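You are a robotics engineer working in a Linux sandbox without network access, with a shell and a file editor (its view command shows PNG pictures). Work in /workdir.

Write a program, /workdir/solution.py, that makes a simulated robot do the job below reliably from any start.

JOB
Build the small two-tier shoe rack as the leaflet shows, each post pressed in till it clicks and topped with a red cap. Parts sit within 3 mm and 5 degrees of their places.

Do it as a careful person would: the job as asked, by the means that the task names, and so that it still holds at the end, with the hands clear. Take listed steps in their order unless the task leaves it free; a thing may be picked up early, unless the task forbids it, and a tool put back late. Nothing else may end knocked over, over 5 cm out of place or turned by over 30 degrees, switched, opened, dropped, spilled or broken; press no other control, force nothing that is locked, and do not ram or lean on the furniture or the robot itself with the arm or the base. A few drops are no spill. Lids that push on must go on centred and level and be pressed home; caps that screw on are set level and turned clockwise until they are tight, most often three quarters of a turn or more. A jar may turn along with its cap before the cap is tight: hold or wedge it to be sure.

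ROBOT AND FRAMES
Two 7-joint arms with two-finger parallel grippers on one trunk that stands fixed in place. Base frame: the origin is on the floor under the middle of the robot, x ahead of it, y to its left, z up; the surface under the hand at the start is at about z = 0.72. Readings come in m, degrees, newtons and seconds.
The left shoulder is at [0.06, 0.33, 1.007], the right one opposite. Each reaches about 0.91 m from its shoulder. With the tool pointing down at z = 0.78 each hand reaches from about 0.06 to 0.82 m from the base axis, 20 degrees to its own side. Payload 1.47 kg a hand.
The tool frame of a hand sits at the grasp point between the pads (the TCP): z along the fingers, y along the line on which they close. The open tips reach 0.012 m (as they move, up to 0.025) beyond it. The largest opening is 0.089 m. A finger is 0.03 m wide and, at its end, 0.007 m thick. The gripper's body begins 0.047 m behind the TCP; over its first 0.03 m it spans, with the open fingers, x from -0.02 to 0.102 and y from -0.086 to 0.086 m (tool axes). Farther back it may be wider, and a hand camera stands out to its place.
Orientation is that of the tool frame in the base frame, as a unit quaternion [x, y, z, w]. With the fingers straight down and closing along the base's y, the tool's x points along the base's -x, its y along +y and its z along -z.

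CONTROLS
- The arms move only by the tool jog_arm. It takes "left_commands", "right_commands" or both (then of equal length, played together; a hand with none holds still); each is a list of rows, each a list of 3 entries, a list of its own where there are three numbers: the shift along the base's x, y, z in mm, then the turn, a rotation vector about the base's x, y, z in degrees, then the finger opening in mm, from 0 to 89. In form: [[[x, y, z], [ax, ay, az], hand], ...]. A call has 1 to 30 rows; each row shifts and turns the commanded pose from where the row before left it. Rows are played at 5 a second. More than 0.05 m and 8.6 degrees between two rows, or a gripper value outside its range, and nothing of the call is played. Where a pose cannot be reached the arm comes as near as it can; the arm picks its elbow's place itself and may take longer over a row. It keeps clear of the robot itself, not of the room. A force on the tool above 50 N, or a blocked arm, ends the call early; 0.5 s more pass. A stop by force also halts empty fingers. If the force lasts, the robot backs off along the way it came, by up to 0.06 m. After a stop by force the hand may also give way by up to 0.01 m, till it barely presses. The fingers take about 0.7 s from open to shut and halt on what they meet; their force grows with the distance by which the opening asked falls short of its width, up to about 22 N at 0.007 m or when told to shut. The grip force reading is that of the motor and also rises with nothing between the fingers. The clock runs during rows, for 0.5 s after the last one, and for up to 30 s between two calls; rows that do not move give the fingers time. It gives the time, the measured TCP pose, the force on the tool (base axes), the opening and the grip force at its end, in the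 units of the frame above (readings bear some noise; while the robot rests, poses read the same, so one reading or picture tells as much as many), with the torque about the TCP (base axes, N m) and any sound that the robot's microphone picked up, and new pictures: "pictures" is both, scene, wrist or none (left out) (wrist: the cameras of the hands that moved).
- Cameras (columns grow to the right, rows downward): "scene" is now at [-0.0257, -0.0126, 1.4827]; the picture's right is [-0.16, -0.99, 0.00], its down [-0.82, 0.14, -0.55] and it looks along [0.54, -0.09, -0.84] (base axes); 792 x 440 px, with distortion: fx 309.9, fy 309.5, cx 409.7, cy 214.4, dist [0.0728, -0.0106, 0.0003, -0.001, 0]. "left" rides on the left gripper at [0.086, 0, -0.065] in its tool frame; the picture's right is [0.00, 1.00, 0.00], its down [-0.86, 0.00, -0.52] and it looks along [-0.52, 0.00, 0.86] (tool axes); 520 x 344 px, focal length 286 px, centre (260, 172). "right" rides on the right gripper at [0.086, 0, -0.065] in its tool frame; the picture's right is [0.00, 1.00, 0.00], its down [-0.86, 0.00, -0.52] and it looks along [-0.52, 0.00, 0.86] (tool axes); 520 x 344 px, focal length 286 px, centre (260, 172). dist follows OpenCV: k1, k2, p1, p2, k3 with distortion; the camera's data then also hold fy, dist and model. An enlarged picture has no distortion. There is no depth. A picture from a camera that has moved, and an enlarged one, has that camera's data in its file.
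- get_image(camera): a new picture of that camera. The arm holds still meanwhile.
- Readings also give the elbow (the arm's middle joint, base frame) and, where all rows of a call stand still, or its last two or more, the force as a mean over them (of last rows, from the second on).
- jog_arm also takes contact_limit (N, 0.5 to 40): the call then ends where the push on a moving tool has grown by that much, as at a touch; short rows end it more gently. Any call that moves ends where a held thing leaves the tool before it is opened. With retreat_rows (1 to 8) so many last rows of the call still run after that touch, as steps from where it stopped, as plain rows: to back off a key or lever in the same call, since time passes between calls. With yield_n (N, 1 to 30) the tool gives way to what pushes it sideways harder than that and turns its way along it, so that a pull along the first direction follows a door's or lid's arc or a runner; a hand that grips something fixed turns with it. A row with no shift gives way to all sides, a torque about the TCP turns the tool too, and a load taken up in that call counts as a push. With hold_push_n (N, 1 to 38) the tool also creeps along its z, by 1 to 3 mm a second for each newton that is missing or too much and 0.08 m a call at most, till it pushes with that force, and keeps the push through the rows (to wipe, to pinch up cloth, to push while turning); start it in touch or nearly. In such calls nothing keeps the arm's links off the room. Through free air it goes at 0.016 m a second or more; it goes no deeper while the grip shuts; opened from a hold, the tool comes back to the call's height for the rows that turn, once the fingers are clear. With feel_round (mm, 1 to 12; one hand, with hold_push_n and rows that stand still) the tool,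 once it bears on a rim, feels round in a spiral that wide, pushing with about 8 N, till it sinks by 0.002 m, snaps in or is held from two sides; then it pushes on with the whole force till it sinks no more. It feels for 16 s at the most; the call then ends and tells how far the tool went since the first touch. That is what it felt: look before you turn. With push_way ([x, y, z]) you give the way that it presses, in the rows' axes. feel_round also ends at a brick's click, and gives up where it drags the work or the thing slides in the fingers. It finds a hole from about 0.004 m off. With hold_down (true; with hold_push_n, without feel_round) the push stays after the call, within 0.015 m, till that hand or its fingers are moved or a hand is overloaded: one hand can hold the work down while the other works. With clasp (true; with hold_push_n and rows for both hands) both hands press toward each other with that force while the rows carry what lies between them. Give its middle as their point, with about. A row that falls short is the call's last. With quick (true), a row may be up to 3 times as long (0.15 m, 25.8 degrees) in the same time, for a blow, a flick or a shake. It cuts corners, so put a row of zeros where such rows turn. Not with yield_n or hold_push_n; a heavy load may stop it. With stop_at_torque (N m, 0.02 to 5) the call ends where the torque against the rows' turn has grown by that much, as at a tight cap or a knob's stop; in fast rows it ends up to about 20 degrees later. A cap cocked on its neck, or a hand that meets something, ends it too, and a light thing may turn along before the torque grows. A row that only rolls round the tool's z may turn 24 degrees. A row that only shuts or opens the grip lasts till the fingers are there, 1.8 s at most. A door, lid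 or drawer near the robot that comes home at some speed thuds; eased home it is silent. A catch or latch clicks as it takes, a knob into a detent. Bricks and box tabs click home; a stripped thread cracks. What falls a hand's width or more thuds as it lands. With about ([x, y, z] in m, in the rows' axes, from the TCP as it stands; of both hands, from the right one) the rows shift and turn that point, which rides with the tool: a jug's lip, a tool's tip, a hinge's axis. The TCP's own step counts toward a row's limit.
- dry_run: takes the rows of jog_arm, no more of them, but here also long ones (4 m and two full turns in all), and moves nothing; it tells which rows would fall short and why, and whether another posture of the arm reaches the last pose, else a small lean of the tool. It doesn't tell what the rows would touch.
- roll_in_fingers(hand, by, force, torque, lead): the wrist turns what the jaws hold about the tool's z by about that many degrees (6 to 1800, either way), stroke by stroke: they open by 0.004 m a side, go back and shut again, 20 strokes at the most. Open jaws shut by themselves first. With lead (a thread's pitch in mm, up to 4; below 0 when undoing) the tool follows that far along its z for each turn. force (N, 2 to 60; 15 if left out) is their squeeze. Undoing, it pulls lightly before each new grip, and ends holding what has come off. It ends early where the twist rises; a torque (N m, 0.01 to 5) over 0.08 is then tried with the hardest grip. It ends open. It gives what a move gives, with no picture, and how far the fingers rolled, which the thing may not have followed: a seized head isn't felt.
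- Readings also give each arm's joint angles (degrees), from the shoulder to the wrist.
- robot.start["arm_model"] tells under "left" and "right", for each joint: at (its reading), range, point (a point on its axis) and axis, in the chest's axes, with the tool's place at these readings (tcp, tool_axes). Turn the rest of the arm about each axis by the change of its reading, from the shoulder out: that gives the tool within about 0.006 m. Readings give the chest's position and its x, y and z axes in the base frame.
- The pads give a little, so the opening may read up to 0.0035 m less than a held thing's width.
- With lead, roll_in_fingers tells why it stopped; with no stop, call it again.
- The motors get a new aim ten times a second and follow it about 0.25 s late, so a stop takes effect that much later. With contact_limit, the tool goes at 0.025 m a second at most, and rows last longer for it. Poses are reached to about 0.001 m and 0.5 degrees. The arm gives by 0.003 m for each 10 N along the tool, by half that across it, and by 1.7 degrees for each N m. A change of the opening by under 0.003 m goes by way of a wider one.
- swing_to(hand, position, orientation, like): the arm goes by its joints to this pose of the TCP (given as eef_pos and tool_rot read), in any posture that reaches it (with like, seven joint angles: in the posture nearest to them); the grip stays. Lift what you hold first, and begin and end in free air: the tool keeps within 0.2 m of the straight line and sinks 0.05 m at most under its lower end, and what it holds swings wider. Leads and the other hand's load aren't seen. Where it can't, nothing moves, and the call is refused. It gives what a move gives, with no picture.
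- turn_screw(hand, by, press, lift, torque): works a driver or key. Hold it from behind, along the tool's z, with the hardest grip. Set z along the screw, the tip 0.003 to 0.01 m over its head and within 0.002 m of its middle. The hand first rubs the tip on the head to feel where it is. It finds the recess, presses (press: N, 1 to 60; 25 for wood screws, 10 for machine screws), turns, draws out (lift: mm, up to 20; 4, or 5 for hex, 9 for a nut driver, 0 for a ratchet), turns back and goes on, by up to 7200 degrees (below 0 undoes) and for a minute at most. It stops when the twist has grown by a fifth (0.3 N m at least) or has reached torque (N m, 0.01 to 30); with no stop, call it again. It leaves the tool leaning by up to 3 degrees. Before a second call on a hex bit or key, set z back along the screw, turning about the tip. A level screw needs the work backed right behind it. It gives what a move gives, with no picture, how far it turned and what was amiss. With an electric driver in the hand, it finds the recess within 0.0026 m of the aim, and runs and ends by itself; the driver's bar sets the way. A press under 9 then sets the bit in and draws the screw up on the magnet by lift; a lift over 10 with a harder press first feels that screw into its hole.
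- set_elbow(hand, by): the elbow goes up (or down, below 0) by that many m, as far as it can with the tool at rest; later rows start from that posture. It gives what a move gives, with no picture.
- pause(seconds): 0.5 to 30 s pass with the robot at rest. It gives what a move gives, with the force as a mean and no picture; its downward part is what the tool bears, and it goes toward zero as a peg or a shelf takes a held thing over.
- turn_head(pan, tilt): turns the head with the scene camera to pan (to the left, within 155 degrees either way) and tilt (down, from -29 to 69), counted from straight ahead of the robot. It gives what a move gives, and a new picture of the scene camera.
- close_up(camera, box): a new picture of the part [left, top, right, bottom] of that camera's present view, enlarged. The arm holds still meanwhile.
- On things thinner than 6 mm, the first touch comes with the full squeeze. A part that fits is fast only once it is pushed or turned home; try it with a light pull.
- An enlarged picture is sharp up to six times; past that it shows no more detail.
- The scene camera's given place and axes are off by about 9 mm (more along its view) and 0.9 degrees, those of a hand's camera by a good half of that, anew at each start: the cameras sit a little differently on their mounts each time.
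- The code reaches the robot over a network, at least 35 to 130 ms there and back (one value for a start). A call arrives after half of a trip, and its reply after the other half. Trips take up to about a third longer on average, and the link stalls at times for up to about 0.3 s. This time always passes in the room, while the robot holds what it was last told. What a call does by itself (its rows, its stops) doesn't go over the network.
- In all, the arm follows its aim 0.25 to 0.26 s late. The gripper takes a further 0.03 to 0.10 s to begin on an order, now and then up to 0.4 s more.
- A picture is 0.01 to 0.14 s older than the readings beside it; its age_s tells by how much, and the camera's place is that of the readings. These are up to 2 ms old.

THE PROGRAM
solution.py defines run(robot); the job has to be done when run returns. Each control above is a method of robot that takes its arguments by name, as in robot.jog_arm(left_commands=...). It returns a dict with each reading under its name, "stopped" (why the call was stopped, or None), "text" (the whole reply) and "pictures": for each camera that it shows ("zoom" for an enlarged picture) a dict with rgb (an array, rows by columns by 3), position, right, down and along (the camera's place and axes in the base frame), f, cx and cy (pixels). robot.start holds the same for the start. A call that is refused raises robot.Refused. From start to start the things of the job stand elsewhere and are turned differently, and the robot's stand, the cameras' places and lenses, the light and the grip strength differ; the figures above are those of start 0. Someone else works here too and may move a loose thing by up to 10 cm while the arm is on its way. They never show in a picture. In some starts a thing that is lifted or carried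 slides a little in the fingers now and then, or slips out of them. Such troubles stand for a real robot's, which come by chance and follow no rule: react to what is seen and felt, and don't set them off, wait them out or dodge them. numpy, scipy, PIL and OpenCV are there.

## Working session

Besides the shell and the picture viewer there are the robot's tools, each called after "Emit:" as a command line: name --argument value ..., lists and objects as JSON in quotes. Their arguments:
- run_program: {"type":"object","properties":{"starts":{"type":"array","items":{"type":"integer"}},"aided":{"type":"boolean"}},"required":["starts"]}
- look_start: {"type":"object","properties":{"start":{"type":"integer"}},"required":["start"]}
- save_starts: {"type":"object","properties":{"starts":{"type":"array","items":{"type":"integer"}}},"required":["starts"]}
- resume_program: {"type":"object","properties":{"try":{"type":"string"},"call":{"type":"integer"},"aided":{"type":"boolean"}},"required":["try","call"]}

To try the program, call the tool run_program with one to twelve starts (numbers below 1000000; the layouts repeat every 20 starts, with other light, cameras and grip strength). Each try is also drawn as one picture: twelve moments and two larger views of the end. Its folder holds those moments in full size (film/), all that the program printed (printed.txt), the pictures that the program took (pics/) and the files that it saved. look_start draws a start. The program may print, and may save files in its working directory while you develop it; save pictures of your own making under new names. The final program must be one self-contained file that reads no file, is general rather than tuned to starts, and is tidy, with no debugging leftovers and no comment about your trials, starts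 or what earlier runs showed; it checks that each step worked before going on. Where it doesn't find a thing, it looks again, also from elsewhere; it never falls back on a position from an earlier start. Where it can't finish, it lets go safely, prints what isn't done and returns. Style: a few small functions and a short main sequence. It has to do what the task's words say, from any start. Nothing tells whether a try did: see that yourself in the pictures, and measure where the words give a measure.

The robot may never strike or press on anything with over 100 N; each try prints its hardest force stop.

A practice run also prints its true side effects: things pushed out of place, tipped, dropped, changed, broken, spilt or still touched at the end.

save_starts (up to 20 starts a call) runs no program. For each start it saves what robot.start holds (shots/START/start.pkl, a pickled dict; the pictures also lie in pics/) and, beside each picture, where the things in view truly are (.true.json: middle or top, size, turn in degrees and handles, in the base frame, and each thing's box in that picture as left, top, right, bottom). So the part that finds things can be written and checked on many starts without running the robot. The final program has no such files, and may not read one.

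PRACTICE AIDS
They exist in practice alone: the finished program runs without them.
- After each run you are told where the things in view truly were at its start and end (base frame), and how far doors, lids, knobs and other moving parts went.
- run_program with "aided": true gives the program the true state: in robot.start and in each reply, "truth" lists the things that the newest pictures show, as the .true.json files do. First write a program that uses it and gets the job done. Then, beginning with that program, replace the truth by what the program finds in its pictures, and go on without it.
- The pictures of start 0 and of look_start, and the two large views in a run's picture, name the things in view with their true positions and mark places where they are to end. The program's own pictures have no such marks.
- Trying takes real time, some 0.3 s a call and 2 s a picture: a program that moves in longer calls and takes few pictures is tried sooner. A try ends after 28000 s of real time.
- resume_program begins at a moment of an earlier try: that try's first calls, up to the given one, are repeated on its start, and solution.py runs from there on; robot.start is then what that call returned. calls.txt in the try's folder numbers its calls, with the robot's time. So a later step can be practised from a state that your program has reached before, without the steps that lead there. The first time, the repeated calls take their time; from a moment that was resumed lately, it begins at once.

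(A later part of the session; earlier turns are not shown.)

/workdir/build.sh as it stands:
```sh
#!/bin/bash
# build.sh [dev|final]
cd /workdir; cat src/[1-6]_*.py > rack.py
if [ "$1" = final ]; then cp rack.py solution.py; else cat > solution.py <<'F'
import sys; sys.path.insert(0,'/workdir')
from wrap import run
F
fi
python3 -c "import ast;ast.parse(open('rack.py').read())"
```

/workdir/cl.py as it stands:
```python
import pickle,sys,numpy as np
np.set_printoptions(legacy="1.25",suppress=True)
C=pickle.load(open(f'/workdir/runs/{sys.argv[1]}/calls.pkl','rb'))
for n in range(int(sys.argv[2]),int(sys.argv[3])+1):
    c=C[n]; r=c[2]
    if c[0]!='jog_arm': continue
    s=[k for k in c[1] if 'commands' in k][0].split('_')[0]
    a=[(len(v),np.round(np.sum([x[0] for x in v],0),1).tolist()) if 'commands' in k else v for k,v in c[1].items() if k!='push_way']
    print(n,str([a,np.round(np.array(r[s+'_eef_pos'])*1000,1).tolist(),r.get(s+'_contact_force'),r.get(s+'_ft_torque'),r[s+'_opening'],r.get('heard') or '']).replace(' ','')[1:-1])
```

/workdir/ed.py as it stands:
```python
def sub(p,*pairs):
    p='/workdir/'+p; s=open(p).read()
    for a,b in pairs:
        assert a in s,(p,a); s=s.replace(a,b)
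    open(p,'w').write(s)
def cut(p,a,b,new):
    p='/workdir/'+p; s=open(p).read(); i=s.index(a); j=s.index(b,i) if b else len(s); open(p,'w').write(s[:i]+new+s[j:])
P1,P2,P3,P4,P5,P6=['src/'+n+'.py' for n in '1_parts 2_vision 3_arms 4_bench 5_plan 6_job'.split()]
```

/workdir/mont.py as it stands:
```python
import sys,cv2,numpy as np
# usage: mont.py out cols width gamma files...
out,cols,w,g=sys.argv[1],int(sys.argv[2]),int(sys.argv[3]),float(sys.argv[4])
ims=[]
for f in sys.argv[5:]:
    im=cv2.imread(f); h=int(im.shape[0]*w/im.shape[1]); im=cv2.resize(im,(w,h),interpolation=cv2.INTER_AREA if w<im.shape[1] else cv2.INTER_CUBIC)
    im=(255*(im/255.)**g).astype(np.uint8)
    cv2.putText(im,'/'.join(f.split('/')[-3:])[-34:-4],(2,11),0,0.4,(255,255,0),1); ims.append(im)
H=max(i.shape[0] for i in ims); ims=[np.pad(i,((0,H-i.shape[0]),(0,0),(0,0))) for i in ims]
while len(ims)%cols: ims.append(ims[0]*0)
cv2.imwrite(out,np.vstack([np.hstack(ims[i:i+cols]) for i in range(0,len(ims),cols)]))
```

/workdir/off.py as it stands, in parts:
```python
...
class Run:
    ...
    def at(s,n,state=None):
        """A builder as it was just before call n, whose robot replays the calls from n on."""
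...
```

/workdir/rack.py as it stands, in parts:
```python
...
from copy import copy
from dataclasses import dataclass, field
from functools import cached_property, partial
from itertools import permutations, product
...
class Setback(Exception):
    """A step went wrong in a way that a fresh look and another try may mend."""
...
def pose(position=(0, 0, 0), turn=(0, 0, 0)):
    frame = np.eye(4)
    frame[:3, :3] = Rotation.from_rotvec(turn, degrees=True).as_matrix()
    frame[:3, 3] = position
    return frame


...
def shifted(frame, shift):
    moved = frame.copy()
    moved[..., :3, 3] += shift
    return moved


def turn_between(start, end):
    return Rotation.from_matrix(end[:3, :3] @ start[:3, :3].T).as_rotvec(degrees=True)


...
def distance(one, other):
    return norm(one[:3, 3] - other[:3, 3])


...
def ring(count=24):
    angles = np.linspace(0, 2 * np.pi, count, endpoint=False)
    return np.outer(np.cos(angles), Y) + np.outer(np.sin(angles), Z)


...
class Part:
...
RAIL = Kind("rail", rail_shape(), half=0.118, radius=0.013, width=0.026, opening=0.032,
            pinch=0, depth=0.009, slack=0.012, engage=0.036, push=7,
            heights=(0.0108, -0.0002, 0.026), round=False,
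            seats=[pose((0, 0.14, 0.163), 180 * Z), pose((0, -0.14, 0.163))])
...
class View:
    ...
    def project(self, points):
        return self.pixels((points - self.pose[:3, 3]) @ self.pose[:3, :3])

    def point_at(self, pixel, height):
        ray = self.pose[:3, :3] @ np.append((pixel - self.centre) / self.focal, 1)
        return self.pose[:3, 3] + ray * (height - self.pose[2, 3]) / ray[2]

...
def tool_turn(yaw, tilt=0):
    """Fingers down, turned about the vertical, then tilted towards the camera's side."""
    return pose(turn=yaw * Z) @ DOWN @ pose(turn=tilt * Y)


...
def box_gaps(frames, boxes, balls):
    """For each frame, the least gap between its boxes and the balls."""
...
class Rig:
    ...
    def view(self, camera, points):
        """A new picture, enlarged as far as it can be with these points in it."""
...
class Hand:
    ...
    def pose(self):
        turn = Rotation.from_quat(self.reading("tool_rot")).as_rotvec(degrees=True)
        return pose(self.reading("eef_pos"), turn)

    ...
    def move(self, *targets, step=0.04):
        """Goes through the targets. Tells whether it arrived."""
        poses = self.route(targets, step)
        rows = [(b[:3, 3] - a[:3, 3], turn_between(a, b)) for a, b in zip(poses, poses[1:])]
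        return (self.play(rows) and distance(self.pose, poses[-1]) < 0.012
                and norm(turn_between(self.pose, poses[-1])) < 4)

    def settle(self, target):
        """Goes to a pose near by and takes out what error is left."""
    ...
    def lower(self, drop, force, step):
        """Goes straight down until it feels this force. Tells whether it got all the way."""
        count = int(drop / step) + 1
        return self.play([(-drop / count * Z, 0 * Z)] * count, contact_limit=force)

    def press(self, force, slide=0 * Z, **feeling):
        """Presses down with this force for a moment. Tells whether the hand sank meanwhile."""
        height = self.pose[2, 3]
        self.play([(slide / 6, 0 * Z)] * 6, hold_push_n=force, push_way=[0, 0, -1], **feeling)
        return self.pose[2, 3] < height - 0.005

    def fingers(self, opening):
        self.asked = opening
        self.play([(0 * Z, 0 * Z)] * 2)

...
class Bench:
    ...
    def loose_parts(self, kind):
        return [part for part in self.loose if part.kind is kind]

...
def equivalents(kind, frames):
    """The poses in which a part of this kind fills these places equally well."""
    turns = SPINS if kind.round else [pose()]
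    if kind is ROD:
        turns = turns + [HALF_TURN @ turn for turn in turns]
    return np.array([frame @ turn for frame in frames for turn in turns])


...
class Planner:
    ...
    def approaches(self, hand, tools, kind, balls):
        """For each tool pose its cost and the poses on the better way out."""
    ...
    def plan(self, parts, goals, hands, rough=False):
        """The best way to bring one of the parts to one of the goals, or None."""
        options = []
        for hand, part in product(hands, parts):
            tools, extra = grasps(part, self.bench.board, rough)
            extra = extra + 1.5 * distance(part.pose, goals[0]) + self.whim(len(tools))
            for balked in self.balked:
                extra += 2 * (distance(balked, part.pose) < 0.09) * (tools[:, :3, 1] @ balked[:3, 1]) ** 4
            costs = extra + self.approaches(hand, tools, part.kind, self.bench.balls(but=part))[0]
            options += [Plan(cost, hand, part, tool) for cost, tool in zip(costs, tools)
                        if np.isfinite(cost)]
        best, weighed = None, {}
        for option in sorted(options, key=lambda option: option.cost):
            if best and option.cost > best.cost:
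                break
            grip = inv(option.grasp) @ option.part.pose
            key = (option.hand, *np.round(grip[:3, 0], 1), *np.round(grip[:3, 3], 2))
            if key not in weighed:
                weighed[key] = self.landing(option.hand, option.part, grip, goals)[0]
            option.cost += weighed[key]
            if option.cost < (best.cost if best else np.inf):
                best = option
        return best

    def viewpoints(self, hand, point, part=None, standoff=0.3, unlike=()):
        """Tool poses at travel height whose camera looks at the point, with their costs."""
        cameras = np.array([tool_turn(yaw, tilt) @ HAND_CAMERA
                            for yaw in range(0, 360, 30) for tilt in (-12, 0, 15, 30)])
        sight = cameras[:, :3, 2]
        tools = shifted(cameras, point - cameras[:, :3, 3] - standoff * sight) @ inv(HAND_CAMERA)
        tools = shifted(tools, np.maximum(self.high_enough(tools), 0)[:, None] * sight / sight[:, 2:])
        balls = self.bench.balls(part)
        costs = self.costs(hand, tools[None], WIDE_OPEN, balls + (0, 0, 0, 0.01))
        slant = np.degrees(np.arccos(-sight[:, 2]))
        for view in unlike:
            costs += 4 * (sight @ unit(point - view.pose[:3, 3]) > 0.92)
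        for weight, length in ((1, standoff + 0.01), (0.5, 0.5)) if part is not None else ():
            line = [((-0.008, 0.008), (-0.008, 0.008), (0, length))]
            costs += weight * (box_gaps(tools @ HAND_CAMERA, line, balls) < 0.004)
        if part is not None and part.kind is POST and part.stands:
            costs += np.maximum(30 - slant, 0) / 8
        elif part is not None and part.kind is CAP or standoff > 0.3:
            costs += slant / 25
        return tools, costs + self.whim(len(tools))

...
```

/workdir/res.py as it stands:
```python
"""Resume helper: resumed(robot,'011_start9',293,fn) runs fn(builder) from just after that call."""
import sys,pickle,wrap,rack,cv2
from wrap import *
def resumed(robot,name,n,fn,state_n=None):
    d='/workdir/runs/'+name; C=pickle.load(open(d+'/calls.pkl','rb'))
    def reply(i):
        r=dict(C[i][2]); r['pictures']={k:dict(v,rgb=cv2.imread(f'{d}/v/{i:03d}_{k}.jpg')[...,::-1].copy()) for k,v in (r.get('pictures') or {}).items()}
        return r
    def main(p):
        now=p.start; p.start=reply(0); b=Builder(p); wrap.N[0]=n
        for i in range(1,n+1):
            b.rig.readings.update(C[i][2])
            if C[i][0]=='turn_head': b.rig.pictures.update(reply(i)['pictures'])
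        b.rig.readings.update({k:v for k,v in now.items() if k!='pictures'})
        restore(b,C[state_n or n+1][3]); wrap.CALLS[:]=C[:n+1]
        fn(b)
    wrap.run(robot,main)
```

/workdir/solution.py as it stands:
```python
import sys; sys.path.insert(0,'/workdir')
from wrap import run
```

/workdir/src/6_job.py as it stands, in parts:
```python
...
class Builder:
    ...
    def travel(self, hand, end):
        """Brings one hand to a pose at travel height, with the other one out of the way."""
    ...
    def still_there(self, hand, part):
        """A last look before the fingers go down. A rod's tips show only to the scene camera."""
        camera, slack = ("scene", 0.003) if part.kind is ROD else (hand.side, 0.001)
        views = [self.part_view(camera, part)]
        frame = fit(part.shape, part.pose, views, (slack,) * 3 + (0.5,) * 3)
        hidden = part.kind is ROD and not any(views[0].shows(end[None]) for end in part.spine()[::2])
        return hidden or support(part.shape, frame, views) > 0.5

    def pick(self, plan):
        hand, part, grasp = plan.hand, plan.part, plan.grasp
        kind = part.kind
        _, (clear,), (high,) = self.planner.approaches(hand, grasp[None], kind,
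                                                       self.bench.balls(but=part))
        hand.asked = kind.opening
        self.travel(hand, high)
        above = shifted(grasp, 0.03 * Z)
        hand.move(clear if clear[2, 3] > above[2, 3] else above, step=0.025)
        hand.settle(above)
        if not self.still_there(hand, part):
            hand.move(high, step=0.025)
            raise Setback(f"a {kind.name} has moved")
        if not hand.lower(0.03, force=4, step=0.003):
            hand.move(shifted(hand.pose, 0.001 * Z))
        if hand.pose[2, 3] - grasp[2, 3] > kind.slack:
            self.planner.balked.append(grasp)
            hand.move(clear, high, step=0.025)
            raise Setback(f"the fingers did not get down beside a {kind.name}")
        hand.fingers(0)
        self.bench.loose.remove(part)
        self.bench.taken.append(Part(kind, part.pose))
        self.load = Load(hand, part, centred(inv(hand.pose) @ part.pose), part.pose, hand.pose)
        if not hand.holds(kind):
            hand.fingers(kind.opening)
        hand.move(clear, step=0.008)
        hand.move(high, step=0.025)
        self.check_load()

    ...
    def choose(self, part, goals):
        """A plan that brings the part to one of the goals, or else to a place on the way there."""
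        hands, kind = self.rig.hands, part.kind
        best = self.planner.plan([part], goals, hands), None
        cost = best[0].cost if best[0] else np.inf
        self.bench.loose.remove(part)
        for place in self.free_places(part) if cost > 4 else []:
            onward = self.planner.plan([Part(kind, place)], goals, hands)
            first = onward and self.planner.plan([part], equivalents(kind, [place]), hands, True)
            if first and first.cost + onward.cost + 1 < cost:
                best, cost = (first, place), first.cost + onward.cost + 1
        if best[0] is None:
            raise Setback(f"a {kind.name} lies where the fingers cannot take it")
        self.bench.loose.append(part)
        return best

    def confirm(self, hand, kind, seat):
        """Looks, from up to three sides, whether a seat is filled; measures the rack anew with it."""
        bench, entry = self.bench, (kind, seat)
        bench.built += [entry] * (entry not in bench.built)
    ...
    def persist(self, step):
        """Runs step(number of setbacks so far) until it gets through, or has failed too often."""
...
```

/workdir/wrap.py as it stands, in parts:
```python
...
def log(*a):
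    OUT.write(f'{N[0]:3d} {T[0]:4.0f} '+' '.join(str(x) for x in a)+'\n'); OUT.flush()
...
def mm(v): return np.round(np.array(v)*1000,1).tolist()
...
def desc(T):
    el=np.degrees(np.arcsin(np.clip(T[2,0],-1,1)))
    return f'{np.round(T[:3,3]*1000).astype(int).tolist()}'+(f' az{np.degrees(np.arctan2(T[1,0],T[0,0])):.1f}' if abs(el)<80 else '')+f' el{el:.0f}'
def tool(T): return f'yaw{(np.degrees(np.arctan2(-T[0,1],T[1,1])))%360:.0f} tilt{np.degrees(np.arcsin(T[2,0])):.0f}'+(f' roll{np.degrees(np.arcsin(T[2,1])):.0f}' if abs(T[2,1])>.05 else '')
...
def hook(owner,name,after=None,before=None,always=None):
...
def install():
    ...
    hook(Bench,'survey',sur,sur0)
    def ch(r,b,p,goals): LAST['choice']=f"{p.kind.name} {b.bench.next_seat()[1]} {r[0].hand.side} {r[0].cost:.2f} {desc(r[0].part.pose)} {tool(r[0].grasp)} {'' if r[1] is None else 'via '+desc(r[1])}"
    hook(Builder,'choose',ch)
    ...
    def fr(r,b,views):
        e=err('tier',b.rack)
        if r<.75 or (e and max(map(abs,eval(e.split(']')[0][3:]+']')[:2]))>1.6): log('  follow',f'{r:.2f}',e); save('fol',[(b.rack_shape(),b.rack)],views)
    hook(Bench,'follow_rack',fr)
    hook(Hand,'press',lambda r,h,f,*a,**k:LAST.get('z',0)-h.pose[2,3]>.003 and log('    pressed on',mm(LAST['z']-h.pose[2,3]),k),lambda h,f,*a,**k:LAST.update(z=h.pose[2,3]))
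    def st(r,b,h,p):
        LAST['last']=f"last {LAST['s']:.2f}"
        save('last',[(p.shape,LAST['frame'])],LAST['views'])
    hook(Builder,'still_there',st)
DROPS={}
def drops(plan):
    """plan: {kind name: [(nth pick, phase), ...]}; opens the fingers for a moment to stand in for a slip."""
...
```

View /workdir/m.jpg

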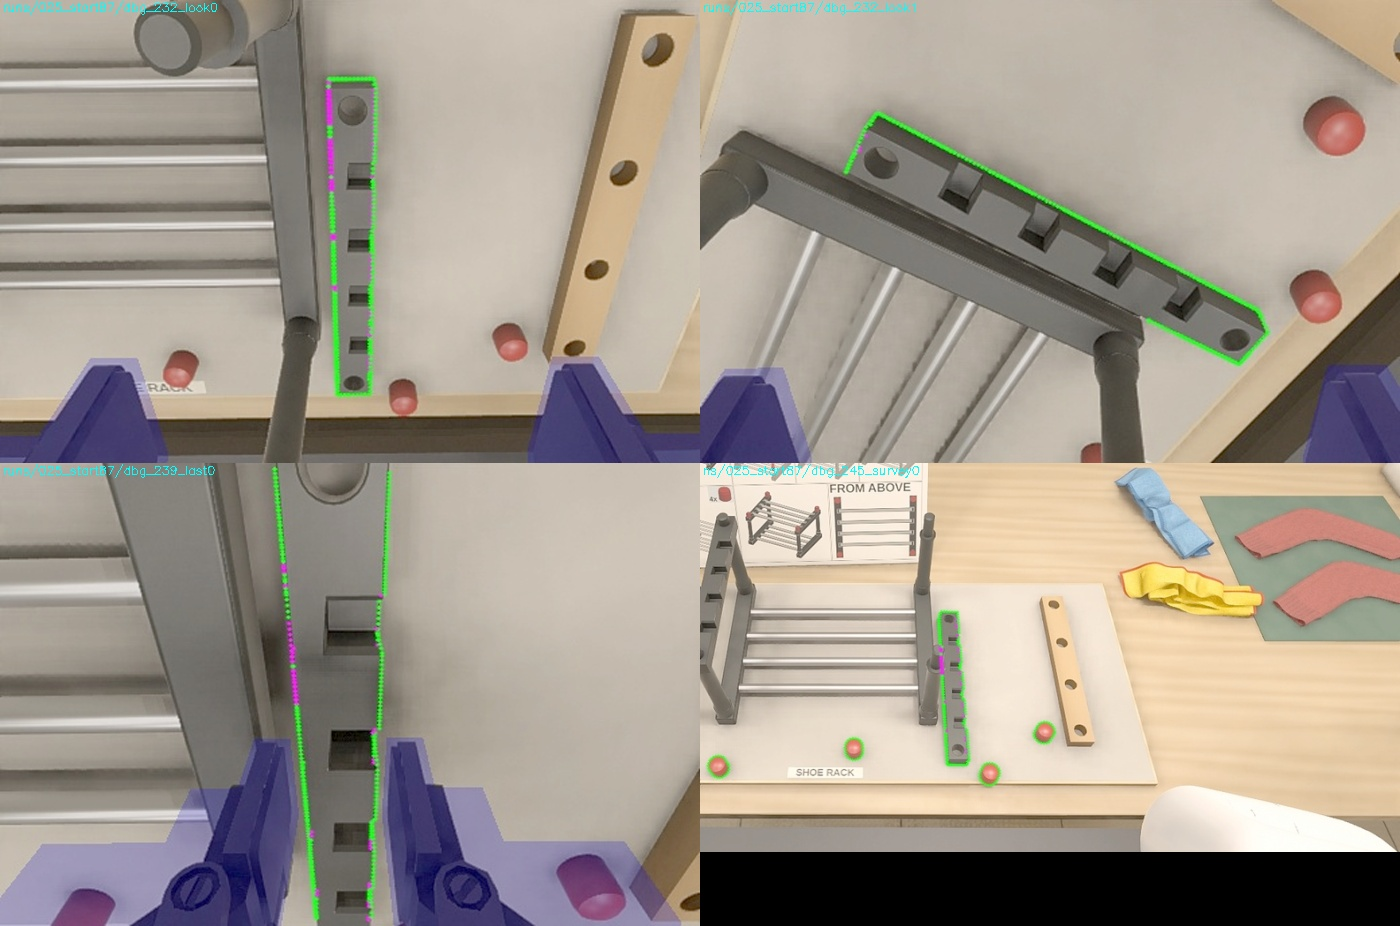

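```bash
cd /workdir; cp -r src src_025; cat ed.py; cat > /tmp/e.py <<'F'
from ed import *
sub(P1,("from dataclasses import dataclass, field\n","from dataclasses import dataclass, field, replace\n"))
sub(P5,("""                extra += 2 * (distance(balked, part.pose) < 0.09) * (tools[:, :3, 1] @ balked[:3, 1]) ** 4
""","""                near = norm(tools[:, :3, 3] - balked[:3, 3], axis=1) < 0.06
                extra += 2 * near * (tools[:, :3, 1] @ balked[:3, 1]) ** 4
"""),
("""    def viewpoints(self""","""    def way_clear(self, part):
        \"\"\"The shift that gives a crowded part lying on the board the most room, or None.\"\"\"
        if part.stands or part.pose[2, 3] > self.bench.board + part.kind.radius + 0.003:
            return None
        shifts, balls = 0.03 * np.roll(ring(), -1, axis=1), self.bench.balls(but=part)
        gaps = np.array([box_gaps(np.array([shifted(part.pose, share * shift) for shift in shifts]),
                                  part.kind.bulk, balls) for share in (0, 0.3, 0.6, 1)])
        gain = (np.minimum(gaps[-1], 0.03) - gaps[0]) * (gaps.min(0) > gaps[0] - 0.002)
        return shifts[gain.argmax()] if gain.max() > 0.005 else None

    def viewpoints(self"""))
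cut(P6,"    def pick(self, plan):","        if not self.still_there(hand, part):",'''    def hover(self, plan):
        """Brings the fingers to just above a planned grasp. Gives the two poses on the way out."""
        hand, part = plan.hand, plan.part
        _, (clear,), (high,) = self.planner.approaches(hand, plan.grasp[None], part.kind,
                                                       self.bench.balls(but=part))
        hand.asked = part.kind.opening
        self.travel(hand, high)
        above = shifted(plan.grasp, 0.03 * Z)
        hand.move(clear if clear[2, 3] > above[2, 3] else above, step=0.025)
        hand.settle(above)
        return clear, high

    def draw_aside(self, part):
        """Slides a part that lies too close to something into the open, under the shut fingertips."""
        shift = self.planner.way_clear(part)
        if shift is None:
            return
        self.bench.loose.remove(part)
        topped = Part(replace(part.kind, opening=0, depth=-part.kind.radius), part.pose)
        plan = self.planner.plan([topped], shifted(part.pose, shift)[None], self.rig.hands, True)
        if plan:
            clear, high = self.hover(plan)
            if not plan.hand.lower(0.036, force=3, step=0.003):
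                plan.hand.press(4, slide=shift)
            plan.hand.move(shifted(plan.hand.pose, 0.03 * Z), shifted(high, shift), step=0.025)

    def pick(self, plan):
        hand, part, grasp = plan.hand, plan.part, plan.grasp
        kind = part.kind
        clear, high = self.hover(plan)
''')
sub(P6,("""            hand.move(clear, high, step=0.025)
            raise Setback(f"the fingers did not""","""            hand.move(clear, high, step=0.025)
            self.draw_aside(part)
            raise Setback(f"the fingers did not"""),
("""        if best[0] is None:
            raise Setback(f"a {kind.name} lies where the fingers cannot take it")
        self.bench.loose.append(part)
""","""        self.bench.loose.append(part)
        if best[0] is None:
            self.draw_aside(part)
            self.bench.loose = [other for other in self.bench.loose if other is not part]
            raise Setback(f"a {kind.name} lies where the fingers cannot take it")
"""))
F
python3 /tmp/e.py 2>&1 || PYTHONPATH=. python3 /tmp/e.py; ./build.sh dev; grep -n "def hover" -A48 src/6_job.py | head -70
```

```text
def sub(p,*pairs):
    p='/workdir/'+p; s=open(p).read()
    for a,b in pairs:
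        assert a in s,(p,a); s=s.replace(a,b)
    open(p,'w').write(s)
def cut(p,a,b,new):
    p='/workdir/'+p; s=open(p).read(); i=s.index(a); j=s.index(b,i) if b else len(s); open(p,'w').write(s[:i]+new+s[j:])
P1,P2,P3,P4,P5,P6=['src/'+n+'.py' for n in '1_parts 2_vision 3_arms 4_bench 5_plan 6_job'.split()]
167:    def hover(self, plan):
168-        """Brings the fingers to just above a planned grasp. Gives the two poses on the way out."""
169-        hand, part = plan.hand, plan.part
170-        _, (clear,), (high,) = self.planner.approaches(hand, plan.grasp[None], part.kind,
171-                                                       self.bench.balls(but=part))
172-        hand.asked = part.kind.opening
173-        self.travel(hand, high)
174-        above = shifted(plan.grasp, 0.03 * Z)
175-        hand.move(clear if clear[2, 3] > above[2, 3] else above, step=0.025)
176-        hand.settle(above)
177-        return clear, high
178-
179-    def draw_aside(self, part):
180-        """Slides a part that lies too close to something into the open, under the shut fingertips."""
181-        shift = self.planner.way_clear(part)
182-        if shift is None:
183-            return
184-        self.bench.loose.remove(part)
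185-        topped = Part(replace(part.kind, opening=0, depth=-part.kind.radius), part.pose)
186-        plan = self.planner.plan([topped], shifted(part.pose, shift)[None], self.rig.hands, True)
187-        if plan:
188-            clear, high = self.hover(plan)
189-            if not plan.hand.lower(0.036, force=3, step=0.003):
190-                plan.hand.press(4, slide=shift)
191-            plan.hand.move(shifted(plan.hand.pose, 0.03 * Z), shifted(high, shift), step=0.025)
192-
193-    def pick(self, plan):
194-        hand, part, grasp = plan.hand, plan.part, plan.grasp
195-        kind = part.kind
196-        clear, high = self.hover(plan)
197-        if not self.still_there(hand, part):
198-            hand.move(high, step=0.025)
199-            raise Setback(f"a {kind.name} has moved")
200-        if not hand.lower(0.03, force=4, step=0.003):
201-            hand.move(shifted(hand.pose, 0.001 * Z))
202-        if hand.pose[2, 3] - grasp[2, 3] > kind.slack:
203-            self.planner.balked.append(grasp)
204-            hand.move(clear, high, step=0.025)
205-            self.draw_aside(part)
206-            raise Setback(f"the fingers did not get down beside a {kind.name}")
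207-        hand.fingers(0)
208-        self.bench.loose.remove(part)
209-        self.bench.taken.append(Part(kind, part.pose))
210-        self.load = Load(hand, part, centred(inv(hand.pose) @ part.pose), part.pose, hand.pose)
211-        if not hand.holds(kind):
212-            hand.fingers(kind.opening)
213-        hand.move(clear, step=0.008)
214-        hand.move(high, step=0.025)
215-        self.check_load()
```

```bash
cd /workdir; cat > e.py <<'F'
from ed import *
sub(P6,("""        if shift is None:
            return
        self.bench.loose.remove(part)
        topped""","""        if shift is None:
            return
        topped"""),
("""        if hand.pose[2, 3] - grasp[2, 3] > kind.slack:
""","""        self.bench.loose.remove(part)
        if hand.pose[2, 3] - grasp[2, 3] > kind.slack:
"""),
("""        hand.fingers(0)
        self.bench.loose.remove(part)
""","""        hand.fingers(0)
"""),
("""        self.bench.loose.append(part)
        if best[0] is None:
            self.draw_aside(part)
            self.bench.loose = [other for other in self.bench.loose if other is not part]
            raise Setback(f"a {kind.name} lies where the fingers cannot take it")
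""","""        if best[0] is None:
            self.draw_aside(part)
            raise Setback(f"a {kind.name} lies where the fingers cannot take it")
        self.bench.loose.append(part)
"""),
("""            clear, high = self.hover(plan)
            if not plan""","""            high = self.hover(plan)[1]
            if not plan"""))
F
python3 e.py; ./build.sh dev; cat > t28.py <<'F'
from off import *
r=Run('025_start87'); b=r.at(233)
p=b.bench.loose_parts(RAIL)[0]; print(desc(p.pose),[desc(q.pose) for q in b.bench.loose])
b.bench.loose.remove(p)
t=time.time(); s=b.planner.way_clear(p); print(s,time.time()-t)
top=Part(replace(p.kind,opening=0,depth=-p.kind.radius),p.pose)
b.planner.balked.append(shifted(tool_turn(180),(.386,-.107,.757)))
pl=b.planner.plan([top],shifted(p.pose,s)[None],b.rig.hands,True); print(pl.cost,pl.hand.side,tool(pl.grasp),mm(pl.grasp[:3,3]),time.time()-t)
b.bench.loose.append(p)
pl,stop=b.choose(p,equivalents(RAIL,[b.bench.rack@RAIL.seats[1]])); print(pl.cost,pl.hand.side,tool(pl.grasp),mm(pl.grasp[:3,3]),stop is not None and desc(stop),time.time()-t)
F
sed -i "s/def ch(r,b,p,goals)/def ch(r,b,p,goals)/" wrap.py; python3 t28.py; grep -n "start87" -r /workdir/runs/025_start87/calls.txt | head -2; sed -n 228,240p runs/025_start87/calls.txt
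```

```text
[366, -107, 741] az179.4 el-0 ['[290, -227, 742] el90', '[266, 32, 742] el90', '[241, 211, 742] el90', '[232, -147, 742] el90', '[390, 336, 747] az-0.0 el0', '[390, 436, 747] az-0.0 el0', '[390, 286, 747] az-0.0 el-0', '[390, 386, 747] az-0.0 el0', '[366, -107, 741] az179.4 el-0']
[ 0.0212132 -0.0212132  0.       ] 0.007111310958862305
2.8948271365612825 right yaw179 tilt-0 [387.6, -107.2, 779.4] 1.2390351295471191
6.174227271754603 right yaw179 tilt-0 [385.6, -107.2, 756.9] False 6.928636789321899
228 348.0 s close_up
229 354.2 s jog_arm
230 354.4 s close_up
231 356.6 s jog_arm
232 356.8 s close_up
233 364.4 s jog_arm
234 366.4 s jog_arm
235 367.1 s jog_arm
236 367.9 s jog_arm
237 368.7 s jog_arm
238 369.5 s jog_arm
239 369.6 s close_up
240 371.8 s jog_arm
```

```bash
cd /workdir; python3 - <<'F'
s=open('wrap.py').read()
s=s.replace("    hook(Builder,'still_there',st)\n","""    hook(Builder,'still_there',st)
    hook(Planner,'way_clear',lambda r,pl,p:log('  DRAG',p.kind.name,desc(p.pose),r is not None and mm(r)))
""")
open('wrap.py','w').write(s)
F
cat > solution.py <<'F'
import sys; sys.path.insert(0,'/workdir')
from res import *
def run(robot):
    def fn(b):
        b.persist(partial(b.fill,RAIL,1))
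    resumed(robot,'025_start87',232,fn)
F
```

```text
(no output)
```

Emit:
resume_program --try "025_start87" --call 232

```text
start 87: the program ran to its end; ended at 452 s after 59 calls; force stops 0; side effects: none; picture: runs/026_start87/film.png
truly, at the start (base frame, m): notched rail middle [0.41, -0.14, 0.742], turned -90.0 degrees; notched rail middle [0.469, -0.227, 0.742], turned 89.0 degrees; steel rod middle [0.39, 0.286, 0.747], turned 0.0 degrees; steel rod middle [0.39, 0.336, 0.747], turned 0.0 degrees; steel rod middle [0.39, 0.386, 0.747], turned 0.0 degrees; steel rod middle [0.39, 0.436, 0.747], turned 0.0 degrees; red end cap middle [0.232, -0.147, 0.742], turned 178.0 degrees; red end cap middle [0.241, 0.211, 0.742], turned -179.0 degrees; red end cap middle [0.29, -0.228, 0.742], turned 38.0 degrees; red end cap middle [0.266, 0.032, 0.742], turned -69.0 degrees; round post middle [0.29, -0.275, 0.813], turned -90.0 degrees; round post middle [0.36, -0.275, 0.813], turned -90.0 degrees; round post middle [0.43, -0.275, 0.813], turned -90.0 degrees; round post middle [0.5, -0.275, 0.813], turned -90.0 degrees; lower tier middle [0.42, 0.07, 0.752], turned -90.0 degrees; shoe rack work board middle [0.39, 0.07, 0.734], turned -90.0 degrees
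truly, at the end (base frame, m): notched rail middle [0.418, -0.068, 0.894], turned 89.0 degrees; notched rail middle [0.421, 0.212, 0.894], turned -91.0 degrees; steel rod middle [0.39, 0.286, 0.747], turned 0.0 degrees; steel rod middle [0.39, 0.336, 0.747], turned 0.0 degrees; steel rod middle [0.39, 0.386, 0.747], turned 0.0 degrees; steel rod middle [0.39, 0.436, 0.747], turned 0.0 degrees; red end cap middle [0.232, -0.147, 0.742], turned 178.0 degrees; red end cap middle [0.241, 0.211, 0.742], turned -179.0 degrees; red end cap middle [0.29, -0.228, 0.742], turned 38.0 degrees; red end cap middle [0.266, 0.032, 0.742], turned -69.0 degrees; round post middle [0.316, 0.213, 0.838], turned -1.0 degrees; round post middle [0.526, 0.211, 0.838], turned -30.0 degrees; round post middle [0.313, -0.067, 0.838], turned -105.0 degrees; round post middle [0.523, -0.069, 0.838], turned -76.0 degrees; lower tier middle [0.42, 0.072, 0.752], turned -91.0 degrees; shoe rack work board middle [0.39, 0.07, 0.734], turned -90.0 degrees
Trying again: the fingers did not get down beside a rail.
```

```bash
cd /workdir; ./lg.sh 026_start87 200 400 80; python3 cl.py 026_start87 240 252;  ls runs/026_start87/dbg*
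```

```text
== runs/026_start87
236 359 PICK rail 1 right 4.16 [366,-107,741] az179.4 el-0 yaw179 tilt-0 look 0.89 
244 375 touch 771.8 4
246 378 DRAG rail [366,-107,741] az179.4 el-0 [21.2,-21.2,0.0]
253 389 touch 777.4 3
255 393 SETBACK the fingers did not get down beside a rail
257 397 review ra0.03
258 397 survey scene +rail[387,-127]-180 missing [0,0,0,0]
263 405 PICK rail 1 left 2.74 [386,-127,741] az-179.8 el-0 yaw180 tilt-0 look 0.88 
275 428 picked last 0.92 0.0261
279 434 held 0.98 0.96 slid [-0.6,0.0,0.5] 0.1 yaw359 tilt0
291 451 set True [0.2,0.4,-0.7] F[-1.1,1.6,6.6] conf 0.94 rack [-0.2,1.9]
291 451 END real 97 cpu 13
240 [(1,[0.1,-0.7,-0.4])],[385.2,-106.4,787.7],[0.7,0.3,-0.2],[0.01,-0.03,0.01],0.0315,''
241 [(1,[0.3,-0.6,-0.6])],[385.2,-108.2,786.8],[1.3,0.3,0.1],[-0.03,0.02,0.03],0.0315,''
242 [(1,[0.3,0.7,0.1])],[386.3,-107.3,786.5],[0.5,-0.1,0.4],[0.02,0.0,0.0],0.0315,''
244 [(11,[0.0,0.0,-30.0]),4],[385.5,-107.0,771.8],[0.3,0.3,1.3],[0.01,0.0,0.01],0.0315,''
245 [(1,[0.0,0.0,1.0])],[385.5,-108.1,773.0],[-0.8,-1.9,-0.4],[0.0,-0.01,0.01],0.0315,''
246 [(9,[0.2,0.9,196.3])],[386.6,-107.2,969.8],[0.1,0.2,-0.8],[-0.01,-0.01,0.0],0.0315,''
247 [(1,[1.1,-0.1,-0.5])],[386.9,-106.8,968.6],[-0.4,-0.2,-0.5],[-0.04,-0.01,0.01],0.0,''
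248 [(6,[0.8,-0.5,-145.3])],[386.2,-108.6,824.3],[-0.2,0.4,0.4],[0.04,-0.01,0.06],0.0,''
249 [(1,[1.5,1.3,-15.0])],[389.2,-106.6,810.0],[0.0,-0.2,0.1],[-0.02,0.03,0.03],0.0,''
250 [(1,[-1.1,-0.5,-0.5])],[388.0,-107.6,808.7],[-0.4,-1.1,1.1],[-0.01,0.0,0.0],0.0,''
251 [(1,[-0.2,0.2,0.4])],[387.9,-107.6,808.6],[0.6,-0.2,0.3],[-0.03,0.0,-0.02],0.0,''
252 [(1,[-0.2,0.2,0.5])],[387.1,-106.6,808.9],[-0.4,0.0,-0.2],[0.04,-0.01,0.05],0.0,''
runs/026_start87/dbg_236_look0.jpg
runs/026_start87/dbg_236_look1.jpg
runs/026_start87/dbg_243_last0.jpg
runs/026_start87/dbg_258_survey0.jpg
runs/026_start87/dbg_259_survey0.jpg
runs/026_start87/dbg_263_look0.jpg
runs/026_start87/dbg_263_look1.jpg
runs/026_start87/dbg_271_last0.jpg
runs/026_start87/dbg_279_held0.jpg
runs/026_start87/dbg_279_held1.jpg
runs/026_start87/dbg_291_conf0.jpg
runs/026_start87/dbg_291_conf1.jpg
```

```bash
cd /workdir; ./lg.sh 025_start98 425 520 60; ls runs/025_start98/dbg_4[2-9]*
```

```text
== runs/025_start98
435 670 picked last 0.95 0.0232
439 673 held 0.58 1.00 slid [-1.0,-0.2,-8.3] -1.2 yaw181 tilt-0
445 682 touch 932.6 8
451 693 short left [-1.5,0.2,-8.3] 0.5 J[52,28,-44,89,20,70,6]
455 694 held 0.67 0.97 slid [0.5,-0.0,-0.0] -0.1 yaw181 tilt1
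462 705 touch 930.4 9
469 732 short left [1.9,3.3,-4.6] 0.6 J[48,26,-40,89,17,70,6]
469 732 SETBACK a cap would not go in
475 743 touch 756.5 3
481 756 review ro0.57 ro0.62 ro0.61 ro0.61 ca0.00 ca0.00 ca0.03 ca0.00
487 767 PICK cap 0 left 1.30 [350,-38,742] el90 yaw60 tilt-0 look 0.80 
498 785 picked last 0.94 0.0237
502 789 held 0.83 0.95 slid [-1.1,-0.1,0.4] -0.1 yaw181 tilt1
511 804 short left [-0.1,1.5,-4.5] 0.4 J[40,24,-30,89,12,70,10]
514 805 follow 0.60 
514 805 set True [-0.3,-0.8,0.1] F[-1.3,-1.5,9.9] conf 0.77 rack [0.1,2.9]
runs/025_start98/dbg_420_survey0.jpg
runs/025_start98/dbg_424_look0.jpg
runs/025_start98/dbg_424_look1.jpg
runs/025_start98/dbg_431_last0.jpg
runs/025_start98/dbg_439_held0.jpg
runs/025_start98/dbg_439_held1.jpg
runs/025_start98/dbg_455_held0.jpg
runs/025_start98/dbg_455_held1.jpg
runs/025_start98/dbg_482_survey0.jpg
runs/025_start98/dbg_483_survey0.jpg
runs/025_start98/dbg_487_look0.jpg
runs/025_start98/dbg_487_look1.jpg
runs/025_start98/dbg_494_last0.jpg
```

```bash
cd /workdir; R=runs/025_start98; python3 mont.py m.jpg 2 700 0.8 $R/dbg_439_held0.jpg $R/dbg_439_held1.jpg $R/dbg_502_held0.jpg $R/dbg_502_held1.jpg; ./lg.sh 025_start98 412 436 60; python3 cl.py 025_start98 428 470
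```

```text
== runs/025_start98
416 636 set True [-0.2,-0.6,-0.3] F[-1.4,1.4,4.2] conf 0.80 rack [0.0,0.4]
418 642 review ro0.57 ro0.62 ro0.64 ro0.64 ca0.00 ca0.00 ca0.11 ca0.00
424 653 PICK cap 0 left 1.26 [351,-38,742] el90 yaw90 tilt-0 look 0.81 
435 670 picked last 0.95 0.0232
428 [(1,[0.1,-0.1,0.6])],[350.4,-37.7,785.7],[0.6,-0.6,0.5],[-0.01,-0.02,-0.01],0.0358,''
429 [(1,[0.1,-0.1,0.6])],[350.4,-37.8,786.8],[0.2,0.1,0.4],[0.0,0.0,-0.03],0.0358,''
430 [(1,[0.1,-0.0,-0.1])],[349.5,-37.5,786.2],[0.1,-0.2,-0.6],[-0.01,-0.03,0.01],0.0358,''
432 [(11,[0.0,0.0,-30.0]),4],[349.5,-37.8,756.3],[0.3,0.1,1.0],[0.02,0.01,0.0],0.0358,''
433 [(2,[0.0,0.0,0.0])],[349.5,-37.8,756.4],[0.0,-0.3,0.0],[-0.01,0.03,-0.02],0.0232,''
434 [(3,[1.1,-0.0,22.2])],[350.9,-38.5,779.2],[-0.2,-0.4,0.1],[0.03,-0.01,0.0],0.0232,''
435 [(8,[-0.3,0.7,190.0])],[351.2,-37.3,970.2],[0.3,0.7,0.0],[-0.03,0.01,-0.02],0.0232,''
436 [(13,[270.8,200.2,-1.0])],[621.7,162.3,969.1],[-1.0,-0.6,-0.2],[0.02,-0.01,0.0],0.0232,''
440 [(1,[1.2,0.3,0.6])],[622.9,162.9,968.6],[0.2,1.1,0.5],[-0.02,0.04,-0.02],0.0232,''
441 [(2,[0.0,-0.3,-28.7])],[622.6,163.2,940.3],[-0.3,-0.2,-0.4],[0.0,0.02,-0.03],0.0232,''
442 [(1,[0.2,-0.4,-0.3])],[623.9,162.5,939.6],[0.3,-0.9,0.1],[0.06,0.0,0.02],0.0232,''
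443 [(1,[-0.7,0.0,0.2])],[622.7,162.7,940.5],[-0.8,0.2,0.2],[-0.01,0.03,0.02],0.0232,''
444 [(1,[0.1,-0.1,-0.4])],[622.9,162.6,940.5],[-0.1,0.8,0.1],[0.02,-0.01,0.01],0.0232,''
445 [(13,[0.0,0.0,-12.0]),8],[622.3,161.8,932.6],[2.1,-2.5,-0.1],[-0.03,-0.02,0.03],0.0232,''
446 [(6,[0.0,0.0,0.0]),10],[622.6,161.6,930.2],[-1.4,-1.4,10.2],[-0.05,0.13,0.02],0.0232,''
447 [(6,[-0.6,-0.6,0.0]),10],[622.6,161.6,930.2],[-1.5,-1.8,10.0],[-0.07,0.18,-0.03],0.0232,''
448 [(6,[0.0,0.0,0.0]),10],[622.6,161.6,930.2],[-0.9,-0.9,10.0],[-0.07,0.17,-0.04],0.0232,''
449 [(6,[-0.4,-0.4,0.0]),10],[622.5,161.6,930.2],[1.3,-1.8,9.6],[-0.01,0.1,-0.07],0.0232,''
450 [(6,[0.0,0.0,0.0]),10],[622.5,161.6,930.2],[0.0,-0.2,10.7],[-0.07,0.14,-0.08],0.0232,''
451 [(6,[0.4,1.0,39.5])],[621.4,162.8,961.4],[-0.8,-0.5,0.6],[-0.02,-0.02,-0.03],0.0232,''
452 [(1,[1.5,-0.2,8.3])],[622.5,162.2,970.7],[0.2,-0.3,-1.0],[0.02,0.03,-0.01],0.0232,''
456 [(1,[-1.5,1.6,-1.0])],[621.1,164.0,969.5],[0.2,-0.4,-0.4],[0.02,0.04,-0.02],0.0232,''
457 [(2,[-0.1,-0.2,-29.6])],[621.7,165.1,940.4],[-0.3,0.4,0.4],[-0.04,-0.05,-0.04],0.0232,''
458 [(1,[-0.5,-0.9,-0.4])],[620.6,164.2,940.1],[-0.4,0.2,-1.2],[-0.01,0.02,0.02],0.0232,''
459 [(1,[0.3,-0.3,-0.2])],[621.5,163.6,939.4],[0.0,0.2,-0.6],[0.0,0.0,0.0],0.0232,''
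460 [(1,[-0.3,0.2,0.3])],[621.3,163.5,939.6],[-0.2,0.1,-0.2],[0.02,-0.02,0.0],0.0232,''
461 [(13,[0.0,0.0,-12.0]),8],[620.9,163.1,930.3],[-0.4,-0.4,4.6],[-0.03,0.09,0.0],0.0232,''
462 [(4,[0.0,0.0,-7.0]),9],[621.0,163.1,930.4],[-0.4,-0.3,1.0],[0.0,0.04,-0.04],0.0232,''
463 [(6,[0.0,0.0,0.0]),10],[621.2,163.2,930.3],[-2.1,-0.9,10.8],[0.01,0.19,0.01],0.0232,''
464 [(6,[-0.8,-0.4,0.0]),10],[621.3,163.1,930.3],[-2.3,0.2,11.3],[0.04,0.19,-0.07],0.0232,''
465 [(6,[0.0,0.0,0.0]),10],[621.3,163.0,930.3],[-1.6,0.0,9.9],[0.01,0.15,-0.03],0.0232,''
466 [(6,[-0.6,0.0,0.0]),10],[621.1,163.1,930.3],[0.8,-0.7,9.6],[0.04,0.09,-0.05],0.0232,''
467 [(6,[0.0,0.0,0.0]),10],[621.1,163.1,930.3],[0.3,-0.3,10.6],[0.01,0.14,-0.04],0.0232,''
468 [(6,[0.0,0.0,0.0]),10,3],[624.0,163.8,930.5],[-5.3,-3.6,8.2],[0.05,0.18,0.04],0.0232,''
469 [(6,[-3.0,0.0,39.2])],[622.9,167.1,965.1],[0.0,0.0,1.0],[0.04,0.0,0.0],0.0232,''
470 [(13,[-272.6,-205.3,4.6])],[348.9,-38.0,972.0],[-0.9,1.0,-0.4],[0.01,0.03,-0.03],0.0232,''
```

View /workdir/m.jpg

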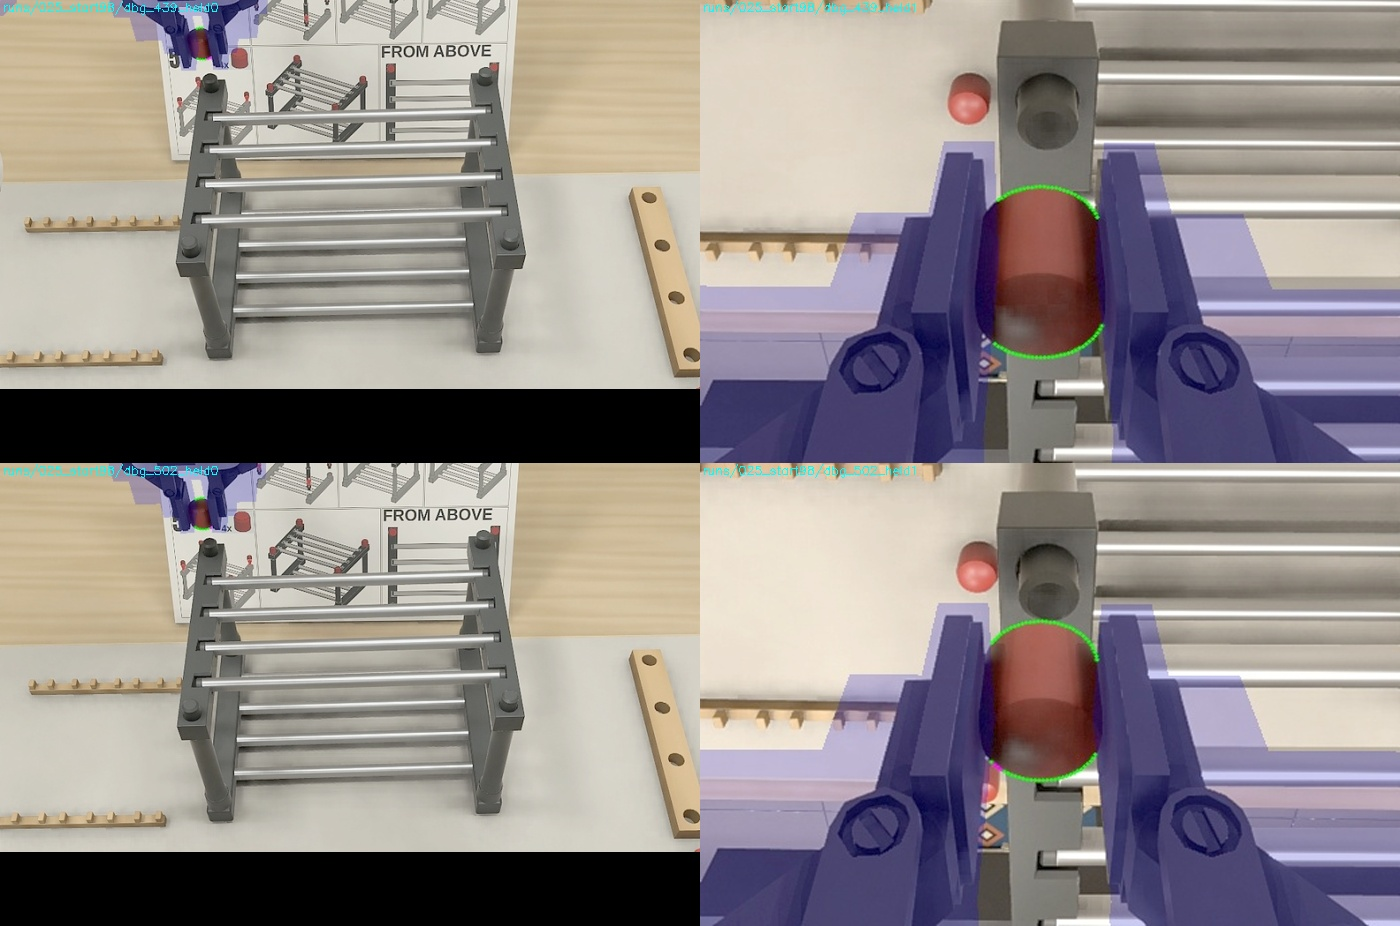

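```bash
cd /workdir; ./build.sh final; awk 'length>104{print FILENAME": "FNR": "length": "$0}' src/*.py; python3 - <<'F'
import ast,re
s=open('/workdir/solution.py').read(); t=ast.parse(s)
names=[n.name for n in ast.walk(t) if isinstance(n,(ast.FunctionDef,ast.ClassDef))]
names+=[x.id for n in t.body if isinstance(n,ast.Assign) for tg in n.targets for x in ast.walk(tg) if isinstance(x,ast.Name)]
names+=[a.asname or a.name for n in t.body if isinstance(n,(ast.Import,ast.ImportFrom)) for a in n.names]
print('unused:',[n for n in set(names) if len(re.findall(r'\b'+n+r'\b',s))<2])
F
grep -n "open(\|pickle\|truth\|sleep" solution.py; wc -l solution.py
```

```text
src/4_bench.py: 93: 105:                 self.rack, best = pose(view.point_at(view.project(frame[:3, 3]), height), yaw * Z), share
src/6_job.py: 105: 106:             self.travel(hand, tools[np.argmin(costs + abs(twists - twist) / 40 + abs(tilts - tilt) / 12)])
src/6_job.py: 128: 105:             costs += [norm(turn_between(near, tool)) / 120 for tool in tools] if hand is preferred else 2
src/6_job.py: 343: 105:             if gaps[k] > 0.012 and len(places) < 5 and all(distance(frames[k], p) > 0.1 for p in places):
unused: []
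1765 solution.py
```

```bash
cd /workdir; cat > e.py <<'F'
from ed import *
sub(P4,("""                self.rack, best = pose(view.point_at(view.project(frame[:3, 3]), height), yaw * Z), share
""","""                middle = view.point_at(view.project(frame[:3, 3]), height)
                self.rack, best = pose(middle, yaw * Z), share
"""))
sub(P6,("""            self.travel(hand, tools[np.argmin(costs + abs(twists - twist) / 40 + abs(tilts - tilt) / 12)])
""","""            unlike = abs(twists - twist) / 40 + abs(tilts - tilt) / 12
            self.travel(hand, tools[np.argmin(costs + unlike)])
"""),
("""            costs += [norm(turn_between(near, tool)) / 120 for tool in tools] if hand is preferred else 2
""","""            turns = [norm(turn_between(near, tool)) / 120 for tool in tools]
            costs += turns if hand is preferred else 2
"""),
("""            if gaps[k] > 0.012 and len(places) < 5 and all(distance(frames[k], p) > 0.1 for p in places):
""","""            apart = all(distance(frames[k], place) > 0.1 for place in places)
            if gaps[k] > 0.012 and len(places) < 5 and apart:
"""))
F
python3 e.py; ./build.sh final; cp solution.py final_026.py
```

```text
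(no output)
```

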